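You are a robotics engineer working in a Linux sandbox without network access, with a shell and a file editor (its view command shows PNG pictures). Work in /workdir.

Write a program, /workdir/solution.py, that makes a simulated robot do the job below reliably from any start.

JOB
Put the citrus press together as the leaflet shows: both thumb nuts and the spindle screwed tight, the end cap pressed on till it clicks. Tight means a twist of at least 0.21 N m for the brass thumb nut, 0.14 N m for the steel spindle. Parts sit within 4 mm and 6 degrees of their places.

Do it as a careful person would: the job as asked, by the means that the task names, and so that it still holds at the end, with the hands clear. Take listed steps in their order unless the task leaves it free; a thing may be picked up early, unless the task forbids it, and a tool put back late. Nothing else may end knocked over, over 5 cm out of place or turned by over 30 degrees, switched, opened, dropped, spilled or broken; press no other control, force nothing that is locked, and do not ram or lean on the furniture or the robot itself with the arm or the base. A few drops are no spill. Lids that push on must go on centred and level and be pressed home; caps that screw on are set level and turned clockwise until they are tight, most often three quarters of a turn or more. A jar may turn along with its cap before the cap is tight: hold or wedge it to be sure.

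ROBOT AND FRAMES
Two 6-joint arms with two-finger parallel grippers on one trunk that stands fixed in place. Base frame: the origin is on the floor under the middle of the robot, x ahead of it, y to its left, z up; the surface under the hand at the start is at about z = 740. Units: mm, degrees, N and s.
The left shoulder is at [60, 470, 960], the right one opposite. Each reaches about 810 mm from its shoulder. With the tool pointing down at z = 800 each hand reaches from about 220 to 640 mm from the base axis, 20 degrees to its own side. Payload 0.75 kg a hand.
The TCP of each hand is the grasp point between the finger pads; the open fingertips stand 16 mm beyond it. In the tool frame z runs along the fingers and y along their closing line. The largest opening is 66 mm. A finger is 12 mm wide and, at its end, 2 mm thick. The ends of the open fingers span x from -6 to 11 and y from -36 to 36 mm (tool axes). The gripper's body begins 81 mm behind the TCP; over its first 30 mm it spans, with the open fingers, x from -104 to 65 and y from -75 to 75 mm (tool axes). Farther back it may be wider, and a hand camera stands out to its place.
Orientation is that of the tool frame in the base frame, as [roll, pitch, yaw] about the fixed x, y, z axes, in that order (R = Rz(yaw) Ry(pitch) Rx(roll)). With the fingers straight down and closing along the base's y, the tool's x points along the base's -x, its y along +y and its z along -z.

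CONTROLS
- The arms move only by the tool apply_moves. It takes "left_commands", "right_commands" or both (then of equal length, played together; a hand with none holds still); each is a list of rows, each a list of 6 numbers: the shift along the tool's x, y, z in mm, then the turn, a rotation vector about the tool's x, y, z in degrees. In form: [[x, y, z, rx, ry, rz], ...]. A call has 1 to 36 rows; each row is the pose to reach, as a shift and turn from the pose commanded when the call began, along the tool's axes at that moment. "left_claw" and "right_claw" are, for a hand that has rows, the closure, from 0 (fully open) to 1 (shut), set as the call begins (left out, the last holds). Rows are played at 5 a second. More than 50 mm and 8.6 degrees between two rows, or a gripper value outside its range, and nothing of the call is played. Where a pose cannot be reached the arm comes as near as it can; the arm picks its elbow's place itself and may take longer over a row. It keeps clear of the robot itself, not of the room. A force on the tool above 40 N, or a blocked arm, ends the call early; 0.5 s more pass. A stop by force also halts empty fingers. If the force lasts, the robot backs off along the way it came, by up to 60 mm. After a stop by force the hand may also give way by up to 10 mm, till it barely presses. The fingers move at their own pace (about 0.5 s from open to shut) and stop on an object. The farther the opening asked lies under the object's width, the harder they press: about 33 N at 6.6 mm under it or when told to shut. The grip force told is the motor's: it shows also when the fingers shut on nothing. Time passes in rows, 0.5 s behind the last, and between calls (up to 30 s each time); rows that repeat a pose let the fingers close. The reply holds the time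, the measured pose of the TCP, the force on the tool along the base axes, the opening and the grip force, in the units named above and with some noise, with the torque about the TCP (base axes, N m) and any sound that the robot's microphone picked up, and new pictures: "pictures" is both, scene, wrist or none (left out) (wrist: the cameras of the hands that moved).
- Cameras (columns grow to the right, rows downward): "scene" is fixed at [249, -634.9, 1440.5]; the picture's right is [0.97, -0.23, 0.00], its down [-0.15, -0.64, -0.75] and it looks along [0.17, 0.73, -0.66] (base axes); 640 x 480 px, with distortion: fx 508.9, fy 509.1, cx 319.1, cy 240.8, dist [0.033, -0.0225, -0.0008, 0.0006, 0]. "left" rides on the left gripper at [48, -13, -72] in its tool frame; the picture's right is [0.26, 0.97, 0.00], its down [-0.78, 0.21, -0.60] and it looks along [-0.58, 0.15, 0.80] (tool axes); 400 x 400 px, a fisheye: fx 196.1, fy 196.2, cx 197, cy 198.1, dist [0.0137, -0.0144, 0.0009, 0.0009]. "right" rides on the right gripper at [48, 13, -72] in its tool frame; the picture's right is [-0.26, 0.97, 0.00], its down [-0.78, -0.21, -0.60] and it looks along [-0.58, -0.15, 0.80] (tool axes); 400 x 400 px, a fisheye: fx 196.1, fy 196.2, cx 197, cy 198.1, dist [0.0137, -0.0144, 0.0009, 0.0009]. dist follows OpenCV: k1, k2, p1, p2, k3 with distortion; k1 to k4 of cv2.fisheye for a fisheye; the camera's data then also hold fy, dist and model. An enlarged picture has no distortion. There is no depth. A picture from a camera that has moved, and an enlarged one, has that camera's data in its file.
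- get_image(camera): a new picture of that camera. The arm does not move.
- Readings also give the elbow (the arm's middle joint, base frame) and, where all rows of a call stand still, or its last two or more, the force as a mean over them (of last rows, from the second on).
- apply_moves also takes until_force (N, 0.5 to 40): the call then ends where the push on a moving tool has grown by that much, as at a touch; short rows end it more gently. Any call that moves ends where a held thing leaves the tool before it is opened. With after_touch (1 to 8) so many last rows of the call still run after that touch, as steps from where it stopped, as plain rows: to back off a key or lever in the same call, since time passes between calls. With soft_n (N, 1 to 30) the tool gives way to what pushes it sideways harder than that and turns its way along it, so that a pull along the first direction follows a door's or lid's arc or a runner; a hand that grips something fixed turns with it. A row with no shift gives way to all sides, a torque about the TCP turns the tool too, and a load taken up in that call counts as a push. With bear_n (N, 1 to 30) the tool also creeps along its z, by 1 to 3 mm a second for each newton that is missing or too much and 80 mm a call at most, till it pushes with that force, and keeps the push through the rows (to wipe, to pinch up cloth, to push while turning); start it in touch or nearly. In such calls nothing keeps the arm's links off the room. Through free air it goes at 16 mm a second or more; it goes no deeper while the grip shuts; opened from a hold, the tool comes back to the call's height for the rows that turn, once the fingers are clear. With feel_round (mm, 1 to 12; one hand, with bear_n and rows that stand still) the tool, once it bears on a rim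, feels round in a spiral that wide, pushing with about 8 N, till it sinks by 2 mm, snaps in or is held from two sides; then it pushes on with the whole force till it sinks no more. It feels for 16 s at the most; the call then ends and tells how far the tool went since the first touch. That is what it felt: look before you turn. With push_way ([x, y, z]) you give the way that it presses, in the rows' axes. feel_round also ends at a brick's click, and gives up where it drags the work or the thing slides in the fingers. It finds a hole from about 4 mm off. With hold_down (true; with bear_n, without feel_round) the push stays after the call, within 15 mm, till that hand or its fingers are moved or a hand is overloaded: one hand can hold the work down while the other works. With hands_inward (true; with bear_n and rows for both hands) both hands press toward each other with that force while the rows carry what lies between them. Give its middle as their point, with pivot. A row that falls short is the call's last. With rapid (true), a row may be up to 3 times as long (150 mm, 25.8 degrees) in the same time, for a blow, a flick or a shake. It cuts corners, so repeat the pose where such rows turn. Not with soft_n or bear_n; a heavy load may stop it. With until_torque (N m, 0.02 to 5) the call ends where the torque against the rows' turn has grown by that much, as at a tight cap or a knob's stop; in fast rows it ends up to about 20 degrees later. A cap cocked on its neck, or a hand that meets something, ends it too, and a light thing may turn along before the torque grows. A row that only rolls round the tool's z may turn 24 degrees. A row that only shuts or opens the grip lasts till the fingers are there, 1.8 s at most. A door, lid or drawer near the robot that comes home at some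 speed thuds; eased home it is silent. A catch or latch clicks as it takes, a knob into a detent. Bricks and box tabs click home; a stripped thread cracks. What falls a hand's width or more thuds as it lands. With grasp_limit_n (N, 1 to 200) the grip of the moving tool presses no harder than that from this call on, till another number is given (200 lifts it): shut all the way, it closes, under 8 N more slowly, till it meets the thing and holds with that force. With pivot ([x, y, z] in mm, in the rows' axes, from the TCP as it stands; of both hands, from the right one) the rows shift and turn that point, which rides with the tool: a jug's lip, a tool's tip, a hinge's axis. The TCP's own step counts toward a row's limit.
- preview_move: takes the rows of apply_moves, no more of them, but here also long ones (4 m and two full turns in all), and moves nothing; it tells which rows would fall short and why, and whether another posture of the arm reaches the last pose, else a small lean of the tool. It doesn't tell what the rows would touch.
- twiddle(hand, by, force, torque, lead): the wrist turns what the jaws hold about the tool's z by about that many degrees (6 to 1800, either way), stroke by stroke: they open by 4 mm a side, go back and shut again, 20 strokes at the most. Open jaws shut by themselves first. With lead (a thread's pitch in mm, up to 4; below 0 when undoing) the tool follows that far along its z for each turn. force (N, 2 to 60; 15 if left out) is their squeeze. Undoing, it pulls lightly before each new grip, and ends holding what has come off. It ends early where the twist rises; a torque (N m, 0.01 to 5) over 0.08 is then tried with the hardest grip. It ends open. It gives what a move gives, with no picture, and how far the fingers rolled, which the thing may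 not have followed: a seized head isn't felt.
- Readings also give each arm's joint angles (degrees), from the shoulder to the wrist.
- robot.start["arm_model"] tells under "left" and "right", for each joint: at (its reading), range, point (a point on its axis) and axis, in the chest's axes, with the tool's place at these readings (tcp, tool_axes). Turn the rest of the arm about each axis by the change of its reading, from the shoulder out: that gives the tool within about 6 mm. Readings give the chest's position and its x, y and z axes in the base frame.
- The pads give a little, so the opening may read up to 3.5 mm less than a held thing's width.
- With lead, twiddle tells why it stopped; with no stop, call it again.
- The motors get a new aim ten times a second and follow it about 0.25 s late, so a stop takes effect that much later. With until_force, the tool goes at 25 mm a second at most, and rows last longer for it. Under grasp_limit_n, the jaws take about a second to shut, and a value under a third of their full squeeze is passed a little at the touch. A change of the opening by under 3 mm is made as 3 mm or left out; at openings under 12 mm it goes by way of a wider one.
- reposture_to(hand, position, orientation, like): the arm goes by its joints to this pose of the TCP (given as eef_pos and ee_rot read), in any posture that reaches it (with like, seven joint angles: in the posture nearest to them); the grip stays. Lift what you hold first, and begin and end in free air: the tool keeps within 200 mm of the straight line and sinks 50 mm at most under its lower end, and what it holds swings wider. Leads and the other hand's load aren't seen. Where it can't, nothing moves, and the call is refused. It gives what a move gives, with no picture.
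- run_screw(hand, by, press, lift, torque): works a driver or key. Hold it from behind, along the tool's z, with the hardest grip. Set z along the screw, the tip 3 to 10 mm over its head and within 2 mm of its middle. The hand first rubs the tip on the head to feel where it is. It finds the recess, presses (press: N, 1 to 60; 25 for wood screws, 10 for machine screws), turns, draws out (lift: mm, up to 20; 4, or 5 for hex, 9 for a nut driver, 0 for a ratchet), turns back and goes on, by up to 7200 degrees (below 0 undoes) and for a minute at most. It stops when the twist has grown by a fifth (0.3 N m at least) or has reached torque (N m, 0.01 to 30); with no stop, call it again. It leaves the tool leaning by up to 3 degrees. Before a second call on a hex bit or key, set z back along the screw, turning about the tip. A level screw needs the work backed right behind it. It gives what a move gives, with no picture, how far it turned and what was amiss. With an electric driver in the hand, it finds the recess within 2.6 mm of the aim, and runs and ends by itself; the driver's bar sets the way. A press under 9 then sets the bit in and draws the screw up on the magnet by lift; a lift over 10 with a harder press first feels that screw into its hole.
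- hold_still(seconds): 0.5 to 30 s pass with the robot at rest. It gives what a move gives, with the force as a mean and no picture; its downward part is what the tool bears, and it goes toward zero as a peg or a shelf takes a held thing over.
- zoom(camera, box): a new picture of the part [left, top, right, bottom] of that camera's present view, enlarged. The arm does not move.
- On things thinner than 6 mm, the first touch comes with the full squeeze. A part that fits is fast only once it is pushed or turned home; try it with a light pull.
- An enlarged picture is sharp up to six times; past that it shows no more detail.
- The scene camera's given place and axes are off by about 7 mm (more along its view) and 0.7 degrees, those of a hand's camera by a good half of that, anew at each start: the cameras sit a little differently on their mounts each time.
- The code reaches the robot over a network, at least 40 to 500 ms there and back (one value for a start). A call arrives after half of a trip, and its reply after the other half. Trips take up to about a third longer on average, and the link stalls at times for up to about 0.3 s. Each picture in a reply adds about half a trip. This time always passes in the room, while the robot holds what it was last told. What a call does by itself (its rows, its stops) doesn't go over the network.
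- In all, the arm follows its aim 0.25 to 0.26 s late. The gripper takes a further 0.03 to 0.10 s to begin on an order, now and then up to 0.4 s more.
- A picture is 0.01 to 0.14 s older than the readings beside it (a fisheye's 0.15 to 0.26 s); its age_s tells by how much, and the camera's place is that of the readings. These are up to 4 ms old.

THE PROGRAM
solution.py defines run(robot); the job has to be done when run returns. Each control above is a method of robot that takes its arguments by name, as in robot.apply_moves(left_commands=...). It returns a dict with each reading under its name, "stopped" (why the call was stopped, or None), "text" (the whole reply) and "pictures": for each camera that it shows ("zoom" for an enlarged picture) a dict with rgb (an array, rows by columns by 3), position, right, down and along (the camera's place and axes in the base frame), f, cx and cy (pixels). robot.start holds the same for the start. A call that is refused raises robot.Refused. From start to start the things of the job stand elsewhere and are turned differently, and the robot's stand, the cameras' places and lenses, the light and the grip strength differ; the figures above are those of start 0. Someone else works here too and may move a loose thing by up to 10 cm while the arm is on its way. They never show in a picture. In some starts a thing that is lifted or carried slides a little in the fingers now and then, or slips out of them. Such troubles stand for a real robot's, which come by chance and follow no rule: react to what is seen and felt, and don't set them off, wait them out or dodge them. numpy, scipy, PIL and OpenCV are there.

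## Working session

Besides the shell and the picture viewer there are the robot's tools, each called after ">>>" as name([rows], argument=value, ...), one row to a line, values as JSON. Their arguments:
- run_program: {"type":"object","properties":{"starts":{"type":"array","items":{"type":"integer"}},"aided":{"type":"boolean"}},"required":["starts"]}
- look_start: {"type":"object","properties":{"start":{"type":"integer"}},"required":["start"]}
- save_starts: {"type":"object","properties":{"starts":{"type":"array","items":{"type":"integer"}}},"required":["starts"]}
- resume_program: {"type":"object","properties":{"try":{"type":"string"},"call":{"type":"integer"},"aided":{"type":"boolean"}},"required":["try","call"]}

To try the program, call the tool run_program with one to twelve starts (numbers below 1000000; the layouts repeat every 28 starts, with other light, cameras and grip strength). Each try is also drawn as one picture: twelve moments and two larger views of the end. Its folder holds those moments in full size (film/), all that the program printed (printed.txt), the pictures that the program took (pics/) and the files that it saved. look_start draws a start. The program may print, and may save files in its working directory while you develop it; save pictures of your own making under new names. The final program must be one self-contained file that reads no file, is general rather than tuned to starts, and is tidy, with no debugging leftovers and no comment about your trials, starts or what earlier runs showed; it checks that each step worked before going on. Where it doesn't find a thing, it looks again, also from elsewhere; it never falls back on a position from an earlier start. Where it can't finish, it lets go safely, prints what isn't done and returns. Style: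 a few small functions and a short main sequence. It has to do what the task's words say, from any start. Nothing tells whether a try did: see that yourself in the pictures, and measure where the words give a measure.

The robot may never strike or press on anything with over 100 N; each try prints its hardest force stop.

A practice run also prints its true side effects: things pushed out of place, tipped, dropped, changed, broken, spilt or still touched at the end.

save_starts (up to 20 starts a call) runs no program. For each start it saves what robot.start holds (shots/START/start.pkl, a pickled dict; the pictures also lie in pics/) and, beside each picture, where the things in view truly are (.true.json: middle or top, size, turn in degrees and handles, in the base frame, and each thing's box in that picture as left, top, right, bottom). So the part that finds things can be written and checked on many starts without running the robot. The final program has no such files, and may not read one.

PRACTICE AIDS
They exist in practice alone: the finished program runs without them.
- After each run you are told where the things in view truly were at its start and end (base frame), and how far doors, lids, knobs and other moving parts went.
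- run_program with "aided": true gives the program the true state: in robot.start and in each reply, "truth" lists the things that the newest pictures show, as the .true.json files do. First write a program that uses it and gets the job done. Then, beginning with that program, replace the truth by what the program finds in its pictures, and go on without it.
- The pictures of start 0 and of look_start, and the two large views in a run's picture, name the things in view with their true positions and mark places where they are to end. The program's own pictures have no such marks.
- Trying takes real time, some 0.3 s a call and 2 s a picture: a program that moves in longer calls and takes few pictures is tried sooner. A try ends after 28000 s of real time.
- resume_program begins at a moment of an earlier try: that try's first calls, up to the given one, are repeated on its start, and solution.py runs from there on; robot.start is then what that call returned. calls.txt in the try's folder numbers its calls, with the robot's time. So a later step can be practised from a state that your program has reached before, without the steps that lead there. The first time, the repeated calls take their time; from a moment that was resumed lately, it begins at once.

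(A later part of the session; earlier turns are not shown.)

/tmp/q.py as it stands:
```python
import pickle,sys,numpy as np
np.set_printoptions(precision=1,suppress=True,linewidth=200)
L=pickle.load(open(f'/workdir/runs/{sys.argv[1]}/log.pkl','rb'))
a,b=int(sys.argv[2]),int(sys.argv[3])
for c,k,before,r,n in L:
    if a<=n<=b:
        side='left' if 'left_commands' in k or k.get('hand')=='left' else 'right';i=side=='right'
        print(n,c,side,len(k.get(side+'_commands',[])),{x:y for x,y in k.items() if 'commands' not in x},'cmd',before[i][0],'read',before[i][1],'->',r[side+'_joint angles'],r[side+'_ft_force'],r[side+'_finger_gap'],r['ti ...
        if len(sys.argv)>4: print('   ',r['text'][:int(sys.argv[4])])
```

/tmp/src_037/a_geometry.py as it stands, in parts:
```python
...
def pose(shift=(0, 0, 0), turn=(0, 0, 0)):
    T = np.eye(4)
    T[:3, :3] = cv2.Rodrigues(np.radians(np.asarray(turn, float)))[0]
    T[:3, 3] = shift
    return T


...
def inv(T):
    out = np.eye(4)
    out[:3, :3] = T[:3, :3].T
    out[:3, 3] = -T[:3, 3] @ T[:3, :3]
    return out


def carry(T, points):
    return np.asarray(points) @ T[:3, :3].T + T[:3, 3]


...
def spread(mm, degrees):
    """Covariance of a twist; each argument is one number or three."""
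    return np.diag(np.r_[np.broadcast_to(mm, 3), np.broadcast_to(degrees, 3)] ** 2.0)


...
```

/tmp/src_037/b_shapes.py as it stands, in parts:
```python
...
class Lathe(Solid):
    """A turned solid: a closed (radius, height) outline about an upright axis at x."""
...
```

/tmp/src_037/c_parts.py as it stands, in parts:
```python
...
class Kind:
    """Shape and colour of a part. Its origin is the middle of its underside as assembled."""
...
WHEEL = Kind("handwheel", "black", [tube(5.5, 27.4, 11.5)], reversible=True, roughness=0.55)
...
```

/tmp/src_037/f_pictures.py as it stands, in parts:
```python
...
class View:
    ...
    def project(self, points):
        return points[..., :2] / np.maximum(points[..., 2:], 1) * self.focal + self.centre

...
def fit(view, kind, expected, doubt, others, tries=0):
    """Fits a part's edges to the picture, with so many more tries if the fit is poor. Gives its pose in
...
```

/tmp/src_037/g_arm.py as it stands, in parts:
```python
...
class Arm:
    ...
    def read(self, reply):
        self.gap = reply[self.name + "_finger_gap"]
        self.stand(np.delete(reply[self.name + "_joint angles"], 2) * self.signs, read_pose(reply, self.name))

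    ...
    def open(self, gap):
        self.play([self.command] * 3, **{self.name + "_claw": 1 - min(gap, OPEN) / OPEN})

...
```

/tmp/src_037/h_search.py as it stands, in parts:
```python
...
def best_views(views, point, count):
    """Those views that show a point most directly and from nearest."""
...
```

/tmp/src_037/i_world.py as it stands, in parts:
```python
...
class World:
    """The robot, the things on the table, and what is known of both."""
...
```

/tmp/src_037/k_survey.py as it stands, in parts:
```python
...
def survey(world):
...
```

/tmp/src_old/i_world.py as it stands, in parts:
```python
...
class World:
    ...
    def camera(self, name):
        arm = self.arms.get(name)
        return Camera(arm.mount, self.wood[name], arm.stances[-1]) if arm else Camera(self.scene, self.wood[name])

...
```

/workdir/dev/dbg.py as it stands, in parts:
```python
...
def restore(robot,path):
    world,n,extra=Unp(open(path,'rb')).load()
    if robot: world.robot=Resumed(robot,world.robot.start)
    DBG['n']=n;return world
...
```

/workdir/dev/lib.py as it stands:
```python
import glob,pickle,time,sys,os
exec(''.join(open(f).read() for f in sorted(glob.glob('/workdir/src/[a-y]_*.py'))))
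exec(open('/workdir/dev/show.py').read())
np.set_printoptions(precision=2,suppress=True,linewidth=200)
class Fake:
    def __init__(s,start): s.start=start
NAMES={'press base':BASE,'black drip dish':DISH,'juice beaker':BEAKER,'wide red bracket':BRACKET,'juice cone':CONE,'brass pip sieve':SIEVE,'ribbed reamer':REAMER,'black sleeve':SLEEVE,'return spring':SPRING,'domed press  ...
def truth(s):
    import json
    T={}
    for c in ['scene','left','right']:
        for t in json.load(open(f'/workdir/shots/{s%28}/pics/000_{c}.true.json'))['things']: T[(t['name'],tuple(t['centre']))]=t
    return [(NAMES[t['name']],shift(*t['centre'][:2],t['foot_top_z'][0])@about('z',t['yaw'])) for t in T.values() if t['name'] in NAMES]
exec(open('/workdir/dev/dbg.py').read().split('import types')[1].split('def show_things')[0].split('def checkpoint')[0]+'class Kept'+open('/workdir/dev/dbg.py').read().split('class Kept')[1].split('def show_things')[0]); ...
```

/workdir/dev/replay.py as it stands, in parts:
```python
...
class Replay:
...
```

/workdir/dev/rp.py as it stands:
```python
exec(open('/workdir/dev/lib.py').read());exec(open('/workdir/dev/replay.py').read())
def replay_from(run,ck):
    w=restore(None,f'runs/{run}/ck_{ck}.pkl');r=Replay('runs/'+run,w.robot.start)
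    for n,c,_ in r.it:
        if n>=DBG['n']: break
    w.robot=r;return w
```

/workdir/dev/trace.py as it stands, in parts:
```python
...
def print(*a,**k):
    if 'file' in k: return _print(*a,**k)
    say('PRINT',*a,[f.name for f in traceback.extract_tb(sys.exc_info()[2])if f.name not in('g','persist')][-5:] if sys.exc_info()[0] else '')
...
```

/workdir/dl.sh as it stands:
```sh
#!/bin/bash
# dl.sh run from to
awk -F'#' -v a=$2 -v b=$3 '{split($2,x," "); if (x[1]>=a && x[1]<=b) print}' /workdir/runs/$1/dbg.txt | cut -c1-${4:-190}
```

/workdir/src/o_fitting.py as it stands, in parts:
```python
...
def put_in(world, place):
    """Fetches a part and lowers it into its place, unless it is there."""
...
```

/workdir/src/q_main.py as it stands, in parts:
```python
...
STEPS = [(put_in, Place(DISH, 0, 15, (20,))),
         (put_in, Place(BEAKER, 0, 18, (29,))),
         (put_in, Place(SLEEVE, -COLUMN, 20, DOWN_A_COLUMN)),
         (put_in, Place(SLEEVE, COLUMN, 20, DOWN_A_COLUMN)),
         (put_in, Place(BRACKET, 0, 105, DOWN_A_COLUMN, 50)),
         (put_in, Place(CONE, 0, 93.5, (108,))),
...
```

View /tmp/m.png

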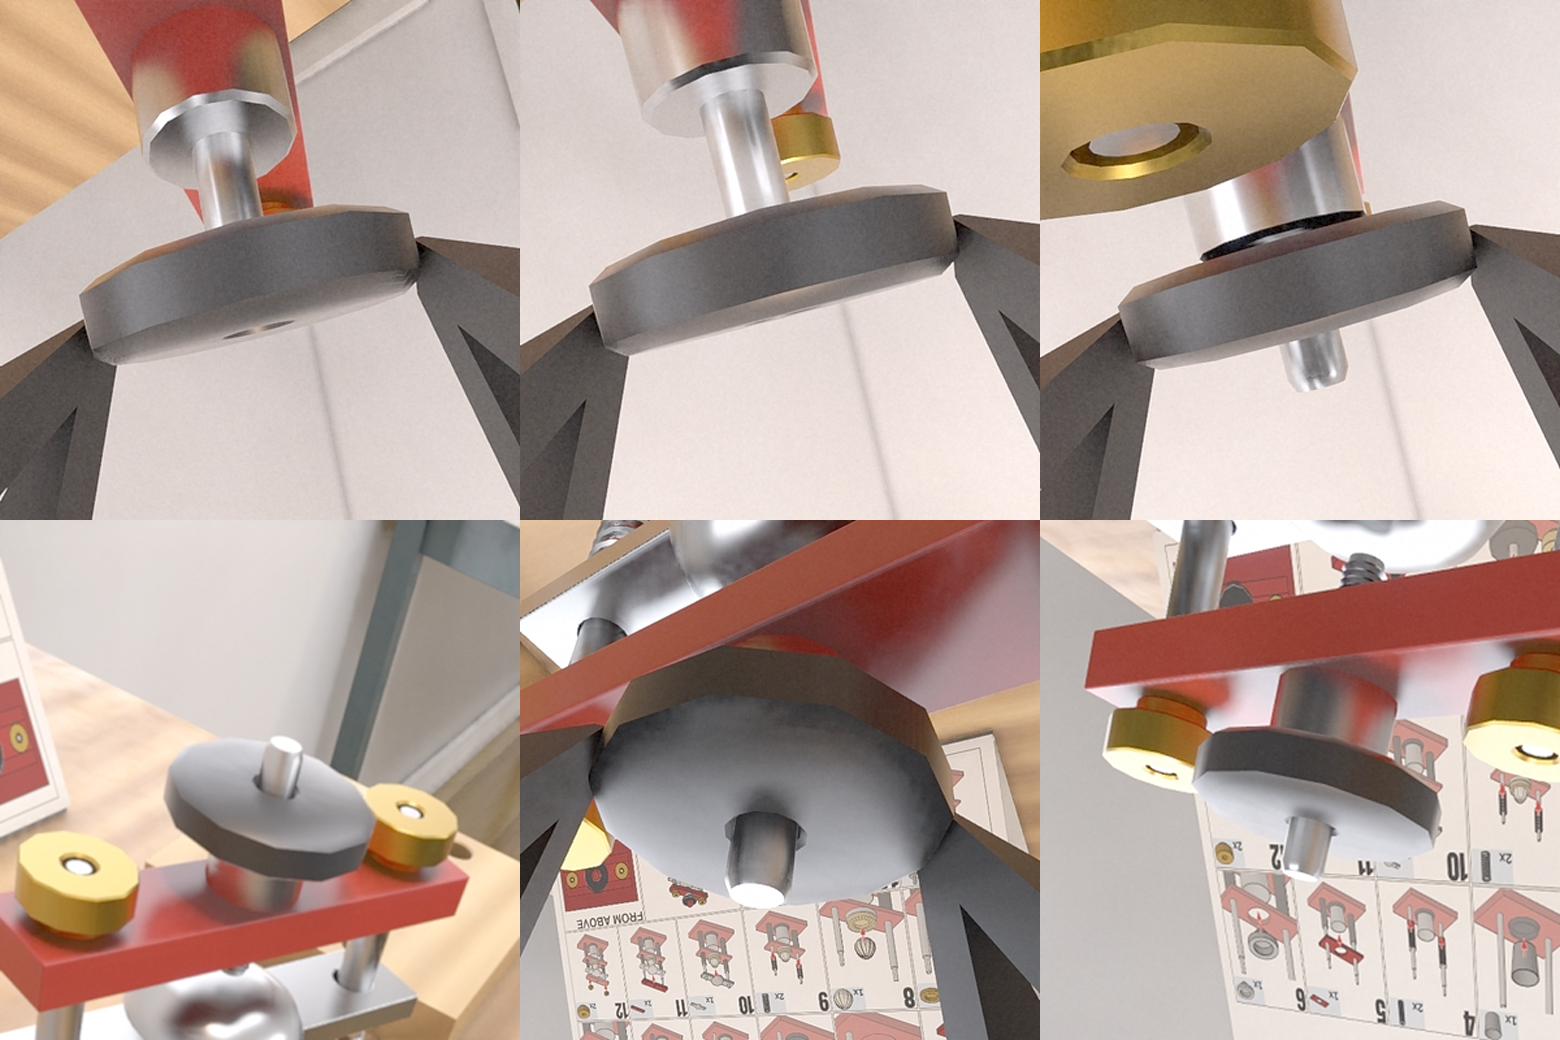

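```bash
cd /workdir; cp -r src /tmp/src_038; cat > /tmp/a.py <<'EOF'
exec(open('/workdir/dev/rp.py').read())
import multiprocessing as mp
class Fixed:
    def __init__(s,t): s.pose,s.kind=t.pose.copy(),t.kind
def K(o,r=0.55): return Kind('w','black',[Lathe(o)],reversible=True,roughness=r)
def bev(h,a,R,z): return [(h,0),(a,0),(R,z),(R,12-z),(a,12),(h,12)]
C={'old':WHEEL,'a':K(bev(6.4,23.5,27.4,2)),'h6':K(bev(5.9,23.5,27.4,2)),'h7':K(bev(6.9,23.5,27.4,2)),'z15':K(bev(6.4,23.5,27.4,1.5)),'z25':K(bev(6.4,23.5,27.4,2.5)),'a21':K(bev(6.4,21,27.4,2)),'a25':K(bev(6.4,24.5,27.4,2)),'r.4':K(bev(6.4,23.5,27.4,2),.4)}
def one(run):
    w=replay_from(run,'spindle');out=[]
    _ref=World.refine
    def refine(s,v,t,*a,**k):
        if t.kind is WHEEL and v:
            T=inv(v.camera.pose)@t.pose;oth=[o for o in s.things if o is not t]
            f=[fit(v,k,T,spread(1.5,2),oth,4) for k in C.values()]
            if all(f): out.append([t.parent is s.table,t.parent in s.arms]+[x.found for x in f])
        return _ref(s,v,t,*a,**k)
    World.refine=refine
    try: put_in(w,STEPS[15][1])
    except BaseException as e: print(run,e)
    World.refine=_ref
    return out
with mp.Pool(4) as p: R=np.array(sum(p.map(one,['038_start%d'%s for s in (41,56,34,40,35,36,39,37,42)]),[]),float)
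print(list(C))
for name,m in (('table',R[:,0]>0),('held',R[:,1]>0),('press',R[:,:2].sum(1)==0)): print(name,m.sum(),R[m,2:].mean(0),np.percentile(R[m,2:],10,axis=0))
EOF
time python3 /tmp/a.py
```

```text
038_start41 the handwheel does not sit in its place
['old', 'a', 'h6', 'h7', 'z15', 'z25', 'a21', 'a25', 'r.4']
table 21 [0.74 0.78 0.77 0.72 0.78 0.76 0.78 0.78 0.7 ] [0.66 0.73 0.67 0.64 0.72 0.69 0.73 0.73 0.66]
held 119 [0.64 0.81 0.81 0.78 0.75 0.7  0.78 0.81 0.75] [0.51 0.74 0.74 0.71 0.6  0.58 0.64 0.72 0.68]
press 22 [0.56 0.82 0.83 0.81 0.7  0.66 0.77 0.83 0.77] [0.47 0.73 0.74 0.73 0.64 0.56 0.66 0.76 0.7 ]
real	1m38.282s
user	3m12.316s
sys	0m1.779s
```

```bash
cd /workdir; python3 - <<'EOF'
import re,glob,collections,numpy as np
D=collections.defaultdict(list)
for f in glob.glob('runs/03[68]_*/dbg.txt'):
    for l in open(f):
        if '  look ' in l:
            for x,k,fo,n,s in re.findall(r'(X )?([a-z]+) ([\d.]+) n(\d+) s([\d.]+)',l):
                if int(n)>70: D[k].append((float(fo),float(s),bool(x)))
for k,v in D.items():
    v=np.array(v);print('%-10s n%5d found %.2f p10 %.2f surprise %.1f p90 %.1f rejected %.3f'%(k,len(v),v[:,0].mean(),np.percentile(v[:,0],10),v[:,1].mean(),np.percentile(v[:,1],90),v[:,2].mean()))
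EOF
./dl.sh 038_start41 1490 1540 170 | grep -v follow | cut -c8-
```

```text
bracket    n 1734 found 0.86 p10 0.76 surprise 1.3 p90 2.1 rejected 0.004
bridge     n 2979 found 0.89 p10 0.79 surprise 1.5 p90 2.4 rejected 0.006
plate      n 2786 found 0.67 p10 0.52 surprise 1.4 p90 2.4 rejected 0.010
base       n 4167 found 0.78 p10 0.67 surprise 1.0 p90 1.7 rejected 0.002
nut        n 2576 found 0.80 p10 0.69 surprise 0.8 p90 1.4 rejected 0.001
dish       n  853 found 0.84 p10 0.70 surprise 1.0 p90 2.2 rejected 0.002
beaker     n  871 found 0.76 p10 0.60 surprise 0.9 p90 1.7 rejected 0.003
rack       n  239 found 0.84 p10 0.68 surprise 1.2 p90 2.2 rejected 0.013
sleeve     n 1033 found 0.90 p10 0.78 surprise 1.0 p90 1.7 rejected 0.000
cap        n  389 found 0.69 p10 0.57 surprise 1.1 p90 2.0 rejected 0.005
spring     n  962 found 0.61 p10 0.45 surprise 1.3 p90 2.1 rejected 0.002
cone       n  837 found 0.79 p10 0.67 surprise 1.0 p90 2.0 rejected 0.019
handwheel  n  804 found 0.63 p10 0.44 surprise 1.6 p90 2.8 rejected 0.109
sieve      n  747 found 0.84 p10 0.75 surprise 1.0 p90 1.8 rejected 0.015
reamer     n  416 found 0.81 p10 0.72 surprise 1.0 p90 1.8 rejected 0.000
spindle    n 1067 found 0.68 p10 0.55 surprise 1.3 p90 2.1 rejected 0.000
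#1490   look r r26 cap 0.63 n241 s1.0
#1491     go r by [ -0.9  -0.8 -22.8] err [-0.5  0.5 -0.4] 0.25 F [-4. -4.  2.] 
#1493     go r by [ 0.  0. 15.] err [-0.3 -0.3  0.7] 0.30 F [ 6.  5. -4.] 
#1494     go r by [ 0.5 -0.5 74.4] err [1.1 0.7 2.8] 0.29 F [-0. -1. -2.] 
#1495   look r r26 cap 0.75 n197 s1.8
#1495   held gap 18.8 in hand [ 0.51 -0.06 -1.06 -0.27 -0.35  0.3 ]
#1498   look r r26 cap 0.68 n195 s1.4
#1499   look r r30 cap 0.67 n165 s1.0; spindle 0.35 n79 s0.9
#1500   look l r30 handwheel 0.58 n154 s0.8; cap 0.56 n68 s1.2; spindle 0.51 n41 s0.9
#1501     go r by [  2.6  -2.8 -16.1] err [-0.4  0.3  0.2] 0.09 F [ 6. 10.  2.] 
#1502   look r r30 X base 0.37 n39 s1.8; handwheel 0.79 n161 s1.9; cap 0.71 n171 s1.9; spindle 0.38 n96 s1.6
#1503   look l r30 base 0.97 n29 s0.8; handwheel 0.53 n188 s1.1; cap 0.51 n70 s0.5; spindle 0.51 n66 s0.6
#1504     go r by [ 0.1 -0.3 -2.8] err [ 0.6  0.1 -0.1] 0.14 F [6. 9. 2.] 
#1505     go r by [ -0.6  -0.1 -10.9] err [ 0.5 -0.3  4.1] 0.52 F [3. 5. 1.] T
#1506   look r r30 handwheel 0.83 n240 s3.5; cap 0.71 n176 s1.8; spindle 0.49 n30 s0.7
#1507   look l r30 base 0.93 n30 s0.2; handwheel 0.55 n185 s1.2; cap 0.50 n70 s1.3; spindle 0.65 n39 s0.3
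#1508     go r by [-0.7 -0.2  9.3] err [ 1.2 -0.7 -1.2] 0.24 F [-5. -7. -2.] T
#1509   look r r26 handwheel 0.98 n115 s4.5; cap 0.71 n208 s1.0; spindle 0.46 n110 s0.4
#1510   look r r30 handwheel 0.85 n183 s2.3; cap 0.70 n174 s0.5; spindle 0.41 n96 s0.4
#1511   look l r30 base 0.96 n28 s0.5; handwheel 0.54 n185 s1.3; cap 0.55 n70 s0.8; spindle 0.47 n67 s0.3
#1512     go r by [-1.5 -0.  -1.7] err [ 0.2 -0.6 -2.7] 0.14 F [6. 9. 1.] 
#1513     go r by [-0.2  0.6  2.7] err [ 0.1 -0.4  0.6] 0.02 F [-3. -5. -2.] 
#1514     go r by [ -0.1   0.4 -11.6] err [0.2 0.2 4.2] 0.38 F [4. 6. 2.] T
#1515   look r r30 handwheel 0.81 n232 s2.8; cap 0.69 n174 s1.3; spindle 0.64 n29 s0.7
#1516   look l r30 base 0.92 n37 s0.2; handwheel 0.55 n182 s1.2; cap 0.48 n68 s1.3; spindle 0.57 n37 s0.2
#1517     go r by [-0.2 -0.5  9.4] err [ 0.9 -0.5  3.2] 0.50 F [-5. -7. -1.] T
#1518   look r r26 handwheel 0.97 n85 s2.4; cap 0.72 n203 s0.9; spindle 0.34 n93 s0.5
#1519   look r r30 handwheel 0.91 n157 s2.7; cap 0.73 n174 s0.4; spindle 0.36 n100 s1.0
#1520   look l r30 handwheel 0.55 n185 s1.1; cap 0.55 n65 s0.9; spindle 0.50 n65 s0.4
#1521     go r by [-1.3  0.5 -6.7] err [ 0.7 -0.5 -0.3] 0.13 F [0. 1. 2.] 
#1522     go r by [ -0.7   0.5 -10.7] err [ 0.9 -0.1  6.1] 0.48 F [3. 5. 1.] T
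#1522  WIGGLE end cap offset [0.93 6.16 0.48] [ 0.47 -0.8   6.16]
#1524     go r by [-0.9  0.1 -3.9] err [-0.5  0.7  0.5] 0.17 F [-2. -3.  1.] T
#1525     go r by [ 0.5 -0.7 -2.6] err [-0.3  0.7  2.4] 0.16 F [1. 1. 1.] T
#1525  wiggled end cap offset [0.87 2.44 0.16] [0.58 0.65 2.44]
#1526   look r r30 handwheel 0.81 n255 s3.4; cap 0.67 n153 s2.7; spindle 0.69 n25 s0.6
#1527   look l r30 base 0.91 n34 s0.2; handwheel 0.56 n183 s1.2; cap 0.56 n71 s1.3; spindle 0.58 n36 s0.4
#1528     go r by [-1.3 -2.6 10.1] err [  0.2  -0.2 -10.8] 1.10 F [ 2.  2. -3.] T
#1529   look r r26 handwheel 0.68 n177 s4.2; cap 0.66 n205 s1.1; spindle 0.64 n32 s0.5
#1530   look r r30 handwheel 0.70 n271 s2.9; cap 0.65 n185 s0.6; spindle 0.68 n30 s0.8
#1531   look l r30 base 0.92 n36 s0.2; handwheel 0.54 n184 s1.2; cap 0.49 n68 s1.6; spindle 0.57 n37 s0.1
#1532     go r by [0.3 0.7 8. ] err [ 0.2 -0.4 -0.3] 0.21 F [-3. -4.  0.] 
#1533     go r by [ -0.2   0.4 -10.7] err [0.7 0.7 5.9] 0.54 F [1. 1. 4.] T
#1533  WIGGLE end cap offset [1.19 5.97 0.54] [ 1.15 -0.33  5.97]
#1535     go r by [-0.7 -0.7 -3.9] err [-0.2  0.8  0.1] 0.19 F [-3. -5. -0.] T
#1536     go r by [ 0.2 -0.8 -2.1] err [-0.2  0.8  2. ] 0.09 F [2. 3. 1.] T
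#1536  wiggled end cap offset [0.86 1.98 0.09] [0.66 0.55 1.98]
#1537   look r r30 handwheel 0.69 n269 s2.2; cap 0.71 n171 s2.9; spindle 0.73 n31 s0.4
#1538   look l r30 base 0.90 n40 s0.4; handwheel 0.55 n180 s0.8; cap 0.59 n71 s1.1; spindle 0.62 n37 s0.3
#1538 PRINT Trouble: the right arm cannot go there in a straight line ['press_on', 'put_in', 'pass_gate', 'go', 'go']
```

```bash
cd /workdir; grep -E 'PICK|TOW' runs/038_start39/dbg.txt | head -18 | cut -c1-170;  grep -E 'PICK|TOW' runs/038_start35/dbg.txt | head -22 | cut -c1-170; ./dl.sh 038_start43 643 650 170; python3 /tmp/q.py 038_start43 645 649 0 | cut -c1-200 | grep -v '^ *$'
```

```text
 155.9 #117 PICK beaker right [486. -69.] -> [345. -15. 740.] tilt 25 cost 2.0
 225.1 #142 PICK thumb nut left [563.  70.] -> [495. 300. 740.] tilt 25 cost 3.3
 293.7 #172 PICK drip dish left [445.  50.] -> [360. 285. 740.] tilt 0 cost 3.1
 366.0 #201 TOW 58.0 144 35 72 from [610.73 -78.94] 88 expect [554.44 -15.74] 113
 442.9 #233 TOWED [559.66 -24.92] 115
 442.9 #233 PICK press plate left [425. 188.] -> [405.  45. 740.] tilt 0 cost 3.9
 496.8 #261 PICK press plate left [407.  46.] -> [405.  45. 740.] tilt 0 cost 4.2
 546.0 #288 PICK press plate left [407.  46.] -> [405.  45. 740.] tilt 0 cost 4.2
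 591.6 #313 PICK press plate left [407.  46.] -> [405.  45. 740.] tilt 0 cost 4.2
 639.0 #339 PICK press plate left [407.  45.] -> [405.  45. 740.] tilt 0 cost 4.2
 685.9 #364 PICK bracket left [555. 216.] -> [615. 225. 740.] tilt 10 cost 5.8
 743.5 #395 PICK thumb nut left [497. 301.] -> [330.  45. 740.] tilt 0 cost 1.8
 794.7 #423 PICK drip dish left [359. 286.] -> [390. -90. 740.] tilt 25 cost 4.5
 858.2 #453 TOW 58.0 109 28 66 from [558.96 -24.13] 115 expect [523.36  69.13] 112
 914.4 #480 TOWED [524.81  65.89] 108
 914.4 #480 TOW 58.0 106 19 72 from [524.81  65.89] 108 expect [496.33 161.73] 107
 972.5 #509 TOWED [503.68 163.34] 103
 972.5 #509 TOW -58.0 119 8 66 from [503.68 163.34] 103 expect [477.88 225.69] 95
 110.3 #118 PICK beaker left [630. 241.] -> [405.  75. 740.] tilt 25 cost 2.1
 175.6 #143 PICK end cap left [523.  85.] -> [630. 345. 740.] tilt 37 cost 3.4
 218.2 #169 PICK thumb nut left [591. 101.] -> [375. 345. 740.] tilt 38 cost 3.3
 262.6 #195 PICK drip dish left [512. 334.] -> [345. 105. 740.] tilt 0 cost 2.4
 302.9 #220 PICK bracket left [506. 194.] -> [630. 210. 740.] tilt 25 cost 6.5
 378.8 #310 PICK bracket left [506. 195.] -> [630. 210. 740.] tilt 25 cost 6.6
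 432.9 #339 TOW 58.0 107 36 66 from [546.16 -49.93] 38 expect [540.23  28.02] 68
 485.1 #367 TOWED [547.51  28.09] 67
 485.1 #367 PICK press plate left [390. 217.] -> [360. 285. 740.] tilt 0 cost 3.6
 531.1 #393 PICK bridge left [305. 182.] -> [495. 285. 740.] tilt 0 cost 2.6
 577.9 #420 PICK sleeve right [361. -12.] -> [270.  30. 740.] tilt 0 cost 1.2
 611.9 #444 PICK beaker left [406.  74.] -> [555. 330. 740.] tilt 0 cost 1.4
 653.8 #469 PICK thumb nut left [331.  41.] -> [270. 210. 740.] tilt 0 cost 1.9
 697.2 #496 PICK drip dish left [346. 104.] -> [465. 225. 740.] tilt 0 cost 2.3
 737.3 #520 TOW -58.0 140 27 66 from [547.64  28.64] 67 expect [497.97  69.61] 31
 780.9 #546 TOWED [503.19  71.81] 34
 780.9 #546 PICK sleeve left [269.  30.] -> [330. 195. 740.] tilt 0 cost 0.9
 821.1 #571 TOW -58.0 161 17 66 from [503.2   71.91] 34 expect [417.66  82.15] 10
 865.2 #599 TOWED [416.99  77.99] 11
 865.2 #599 TOW 58.0 148 6 66 from [416.99  77.99] 11 expect [378.62  91.29] 25
 911.5 #623 TOWED [389.35  99.45] 27
 923.5 #628 PICK sleeve left [331. 196.] -> [435. 285. 740.] tilt 0 cost 0.9
1100.5 #644     follow r 31 to [ 24. -18. 123.  56.  52. -81.] dq [ 0.3 -0.1  0.2 -0.2 -0.3  0.5]
1101.5 #645 PICK juice cone left [ 323. -212.] -> [403. 113. 833.] tilt 60 cost 6.8
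1116.9 #648 PRINT Trouble: the left arm fell short ['fly', 'follow', 'follow', 'play', 'act']
645 reposture_to right 0 {'hand': 'right', 'position': [325.67099975496126, -208.97532351594873, 1076.1119053044777], 'orientation': [178.9707875325487, 53.13144831212224, -102.91810281510074], 'like'
646 apply_moves left 16 {} cmd [ 12.3 -23.2 125.3 -52.9  79.2 -80.1] read [ 12.3 -22.6 125.6 -52.5  79.3 -80.1] -> [7.6, -0.2, 0.0, 81.5, -33.2, 58.8, 91.5] [-3.1, 0.7, -2.4] 65.9 1108.5
647 apply_moves left 25 {} cmd [ -7.7  -0.3  80.8  33.9  58.1 -91.8] read [ -7.6  -0.2  81.5  33.3  58.8 -91.6] -> [49.5, 37.0, 0.0, 66.9, -101.4, 11.0, 115.5] [-3.1, 3.6, 2.7] 65.9 1114.3
648 apply_moves left 12 {} cmd [ -49.3   36.7   65.9  102.2   10.8 -116.1] read [ -49.5   37.    66.9  101.3   11.1 -115.6] -> [59.6, 46.1, 0.0, 63.1, -102.4, 0.1, 105.9] [-2.0, 1.6, 3.2] 65.9 1116.9
649 apply_moves left 3 {'left_claw': np.float64(0.0)} cmd [ -59.5   44.5   62.5  102.3    0.1 -106. ] read [ -59.6   46.1   63.1  102.3    0.1 -106. ] -> [59.6, 46.1, 0.0, 63.0, -102.4, 0.1, 105.9] [-
```

```bash
cd /workdir; grep MISSING runs/038_start37/dbg.txt | tail -1 | cut -c1-600;  grep MISSING runs/038_start40/dbg.txt | head -4| tail -1 | cut -c1-600; grep -m1 MISSING runs/038_start40/dbg.txt | cut -c1-600; cat > /tmp/a.py <<'EOF'
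exec(open('/workdir/dev/rp.py').read())
run,kind=sys.argv[1],globals()[sys.argv[2]]
st=restore(None,f'runs/{run}/ck_survey.pkl').robot.start
w=World(Replay('runs/'+run,st))
_c=candidates;_h=colour_hints;keep={}
def colour_hints(k,rest,o,a):
    h=_h(k,rest,o,a)
    if k is kind: print('  hints',round(rest[2,2],1),[(round(float(s),2),p.round().tolist()) for s,p,y in h])
    return h
def candidates(kinds,views,*a):
    r=_c(kinds,views,*a);keep['v']=views
    print([(round(float(m),2),T[:3,3].round().tolist()) for m,k,T in r if k is kind]);return r
survey(w)
P=np.array([float(x) for x in sys.argv[3:5]]+[755])
ims=[]
for v in best_views(keep['v'],P,8):
    u=v.project(carry(inv(v.camera.pose),P));im=cv2.getRectSubPix(v.image,(130,130),tuple(map(float,u)));ims.append(cv2.resize(im,(325,325),interpolation=cv2.INTER_CUBIC)[...,::-1])
ims+=[ims[0]*0]*(8-len(ims))
cv2.imwrite(f'/tmp/m_{run}.png',np.vstack([np.hstack(ims[:4]),np.hstack(ims[4:])]))
pickle.dump((w.things,keep['v']),open('/dev/null','wb')) if 0 else 0
EOF
```

```text
2254.5 #1582 base(438,177,-0) sleev(426,233,20) rack(535,-343,-0) sleev(450,121,20) handw(251,-110,0) reame(439,176,124) brack(438,177,105) dish(439,176,14) sieve(439,176,115) nut(450,120,221) cone(439,176,93) nut(426,234,221) bridg(439,177,207) cap(267,-279,-0) plate(438,177,168) sprin(427,233,113) sprin(451,120,113) beake(440,176,18) spind(425,-285,13,T90) MISSING []
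 663.0 #499 base(383,93,0) rack(454,-244,-0) handw(256,30,-0) brack(488,295,-0) dish(383,94,14) nut(241,-45,0) cone(319,-354,-0) cap(609,115,-0) reame(268,-276,0) bridg(270,198,-0) nut(334,-44,-0) sieve(267,-141,-0) sprin(323,-112,0) plate(352,263,0) sprin(374,-93,0) beake(384,92,19) spind(570,-57,13,T90) sleev(337,58,20) sleev(544,14,0) MISSING []
 112.8 #118 base(450,29,0) rack(454,-244,-0) handw(305,38,-0) brack(488,295,0) dish(584,211,0) nut(484,164,0) cone(319,-354,0) cap(609,115,-0) reame(268,-276,0) bridg(270,197,-0) nut(334,-44,-0) sieve(267,-141,0) sprin(323,-112,0) plate(352,263,0) sprin(374,-93,-0) beake(337,126,0) spind(570,-58,13,T90) sleev(598,-233,0) MISSING ['sleeve']
```

```bash
cd /workdir; (python3 /tmp/a.py 038_start37 SPINDLE 450 -285 > /tmp/o1 2>&1 &  python3 /tmp/a.py 038_start40 SLEEVE 545 14 > /tmp/o2 2>&1; wait); cut -c1-400 /tmp/o1 /tmp/o2; python3 -c "
import cv2,numpy as np
cv2.imwrite('/tmp/m.png',np.vstack([cv2.imread('/tmp/m_038_start%d.png'%s) for s in (37,40)]))"
```

```text
  hints 1.0 [(0.71, [305.0, -398.0]), (0.54, [341.0, -242.0]), (0.52, [701.0, -353.0]), (0.46, [356.0, 211.0]), (0.44, [710.0, -410.0]), (0.44, [638.0, -98.0])]
[(0.84, [337.0, -243.0, 740.0]), (0.7, [700.0, -354.0, 740.0]), (0.54, [355.0, 207.0, 740.0])]
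  hints 1.0 [(0.55, [341.0, -242.0]), (0.51, [701.0, -353.0]), (0.44, [710.0, -410.0]), (0.38, [422.0, -278.0]), (0.37, [671.0, -398.0]), (0.36, [614.0, 25.0])]
  hints 0.0 [(0.51, [425.0, -287.0]), (0.49, [701.0, -407.0]), (0.44, [680.0, -386.0]), (0.41, [341.0, -248.0]), (0.39, [674.0, -368.0]), (0.37, [677.0, -347.0])]
[(0.95, [405.0, -312.0, 753.0]), (0.87, [337.0, -244.0, 740.0]), (0.77, [699.0, -352.0, 740.0]), (0.55, [720.0, -377.0, 753.0])]
  hints 1.0 [(0.52, [701.0, -353.0]), (0.44, [710.0, -410.0]), (0.38, [422.0, -278.0]), (0.37, [671.0, -398.0]), (0.36, [692.0, -404.0]), (0.32, [665.0, -329.0])]
  hints 0.0 [(0.51, [425.0, -287.0]), (0.49, [701.0, -407.0]), (0.44, [677.0, -374.0]), (0.43, [683.0, -401.0]), (0.39, [677.0, -353.0]), (0.36, [764.0, -395.0])]
[(0.92, [405.0, -312.0, 753.0]), (0.73, [700.0, -354.0, 740.0]), (0.7, [769.0, -353.0, 753.0]), (0.56, [720.0, -377.0, 753.0])]
  hints 1.0 [(0.56, [689.0, -128.0]), (0.54, [689.0, 124.0]), (0.4, [422.0, -269.0]), (0.38, [323.0, 121.0]), (0.33, [299.0, 34.0]), (0.33, [323.0, -356.0]), (0.32, [419.0, -326.0]), (0.3, [680.0, -20.0])]
[]
  hints 1.0 [(0.56, [689.0, -128.0]), (0.54, [689.0, 124.0]), (0.4, [422.0, -266.0]), (0.38, [323.0, 121.0]), (0.32, [353.0, 127.0]), (0.32, [419.0, -326.0]), (0.3, [680.0, -20.0]), (0.3, [416.0, -161.0])]
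  hints 0.0 [(0.28, [548.0, 25.0]), (0.26, [545.0, 7.0]), (0.26, [557.0, 43.0]), (0.25, [548.0, -17.0]), (0.24, [674.0, -386.0]), (0.23, [692.0, -386.0]), (0.23, [602.0, -236.0]), (0.23, [563.0, -2.0])]
[(0.76, [690.0, -25.0, 740.0]), (0.65, [643.0, -382.0, 751.0]), (0.63, [631.0, -382.0, 751.0]), (0.52, [537.0, 24.0, 751.0]), (0.36, [405.0, -158.0, 758.0])]
  hints 1.0 [(0.56, [689.0, -128.0]), (0.54, [689.0, 124.0]), (0.4, [422.0, -266.0]), (0.32, [419.0, -326.0]), (0.3, [680.0, -20.0]), (0.3, [416.0, -161.0]), (0.3, [596.0, -230.0]), (0.27, [419.0, -215.0])]
  hints 0.0 [(0.28, [548.0, 25.0]), (0.27, [545.0, 7.0]), (0.26, [557.0, -11.0]), (0.25, [557.0, 43.0]), (0.24, [674.0, -386.0]), (0.23, [602.0, -236.0]), (0.23, [692.0, -386.0]), (0.22, [617.0, -248.0])]
[(1.63, [599.0, -232.0, 740.0]), (0.71, [690.0, -26.0, 740.0]), (0.66, [643.0, -382.0, 751.0]), (0.63, [631.0, -382.0, 751.0]), (0.35, [405.0, -158.0, 758.0])]
```

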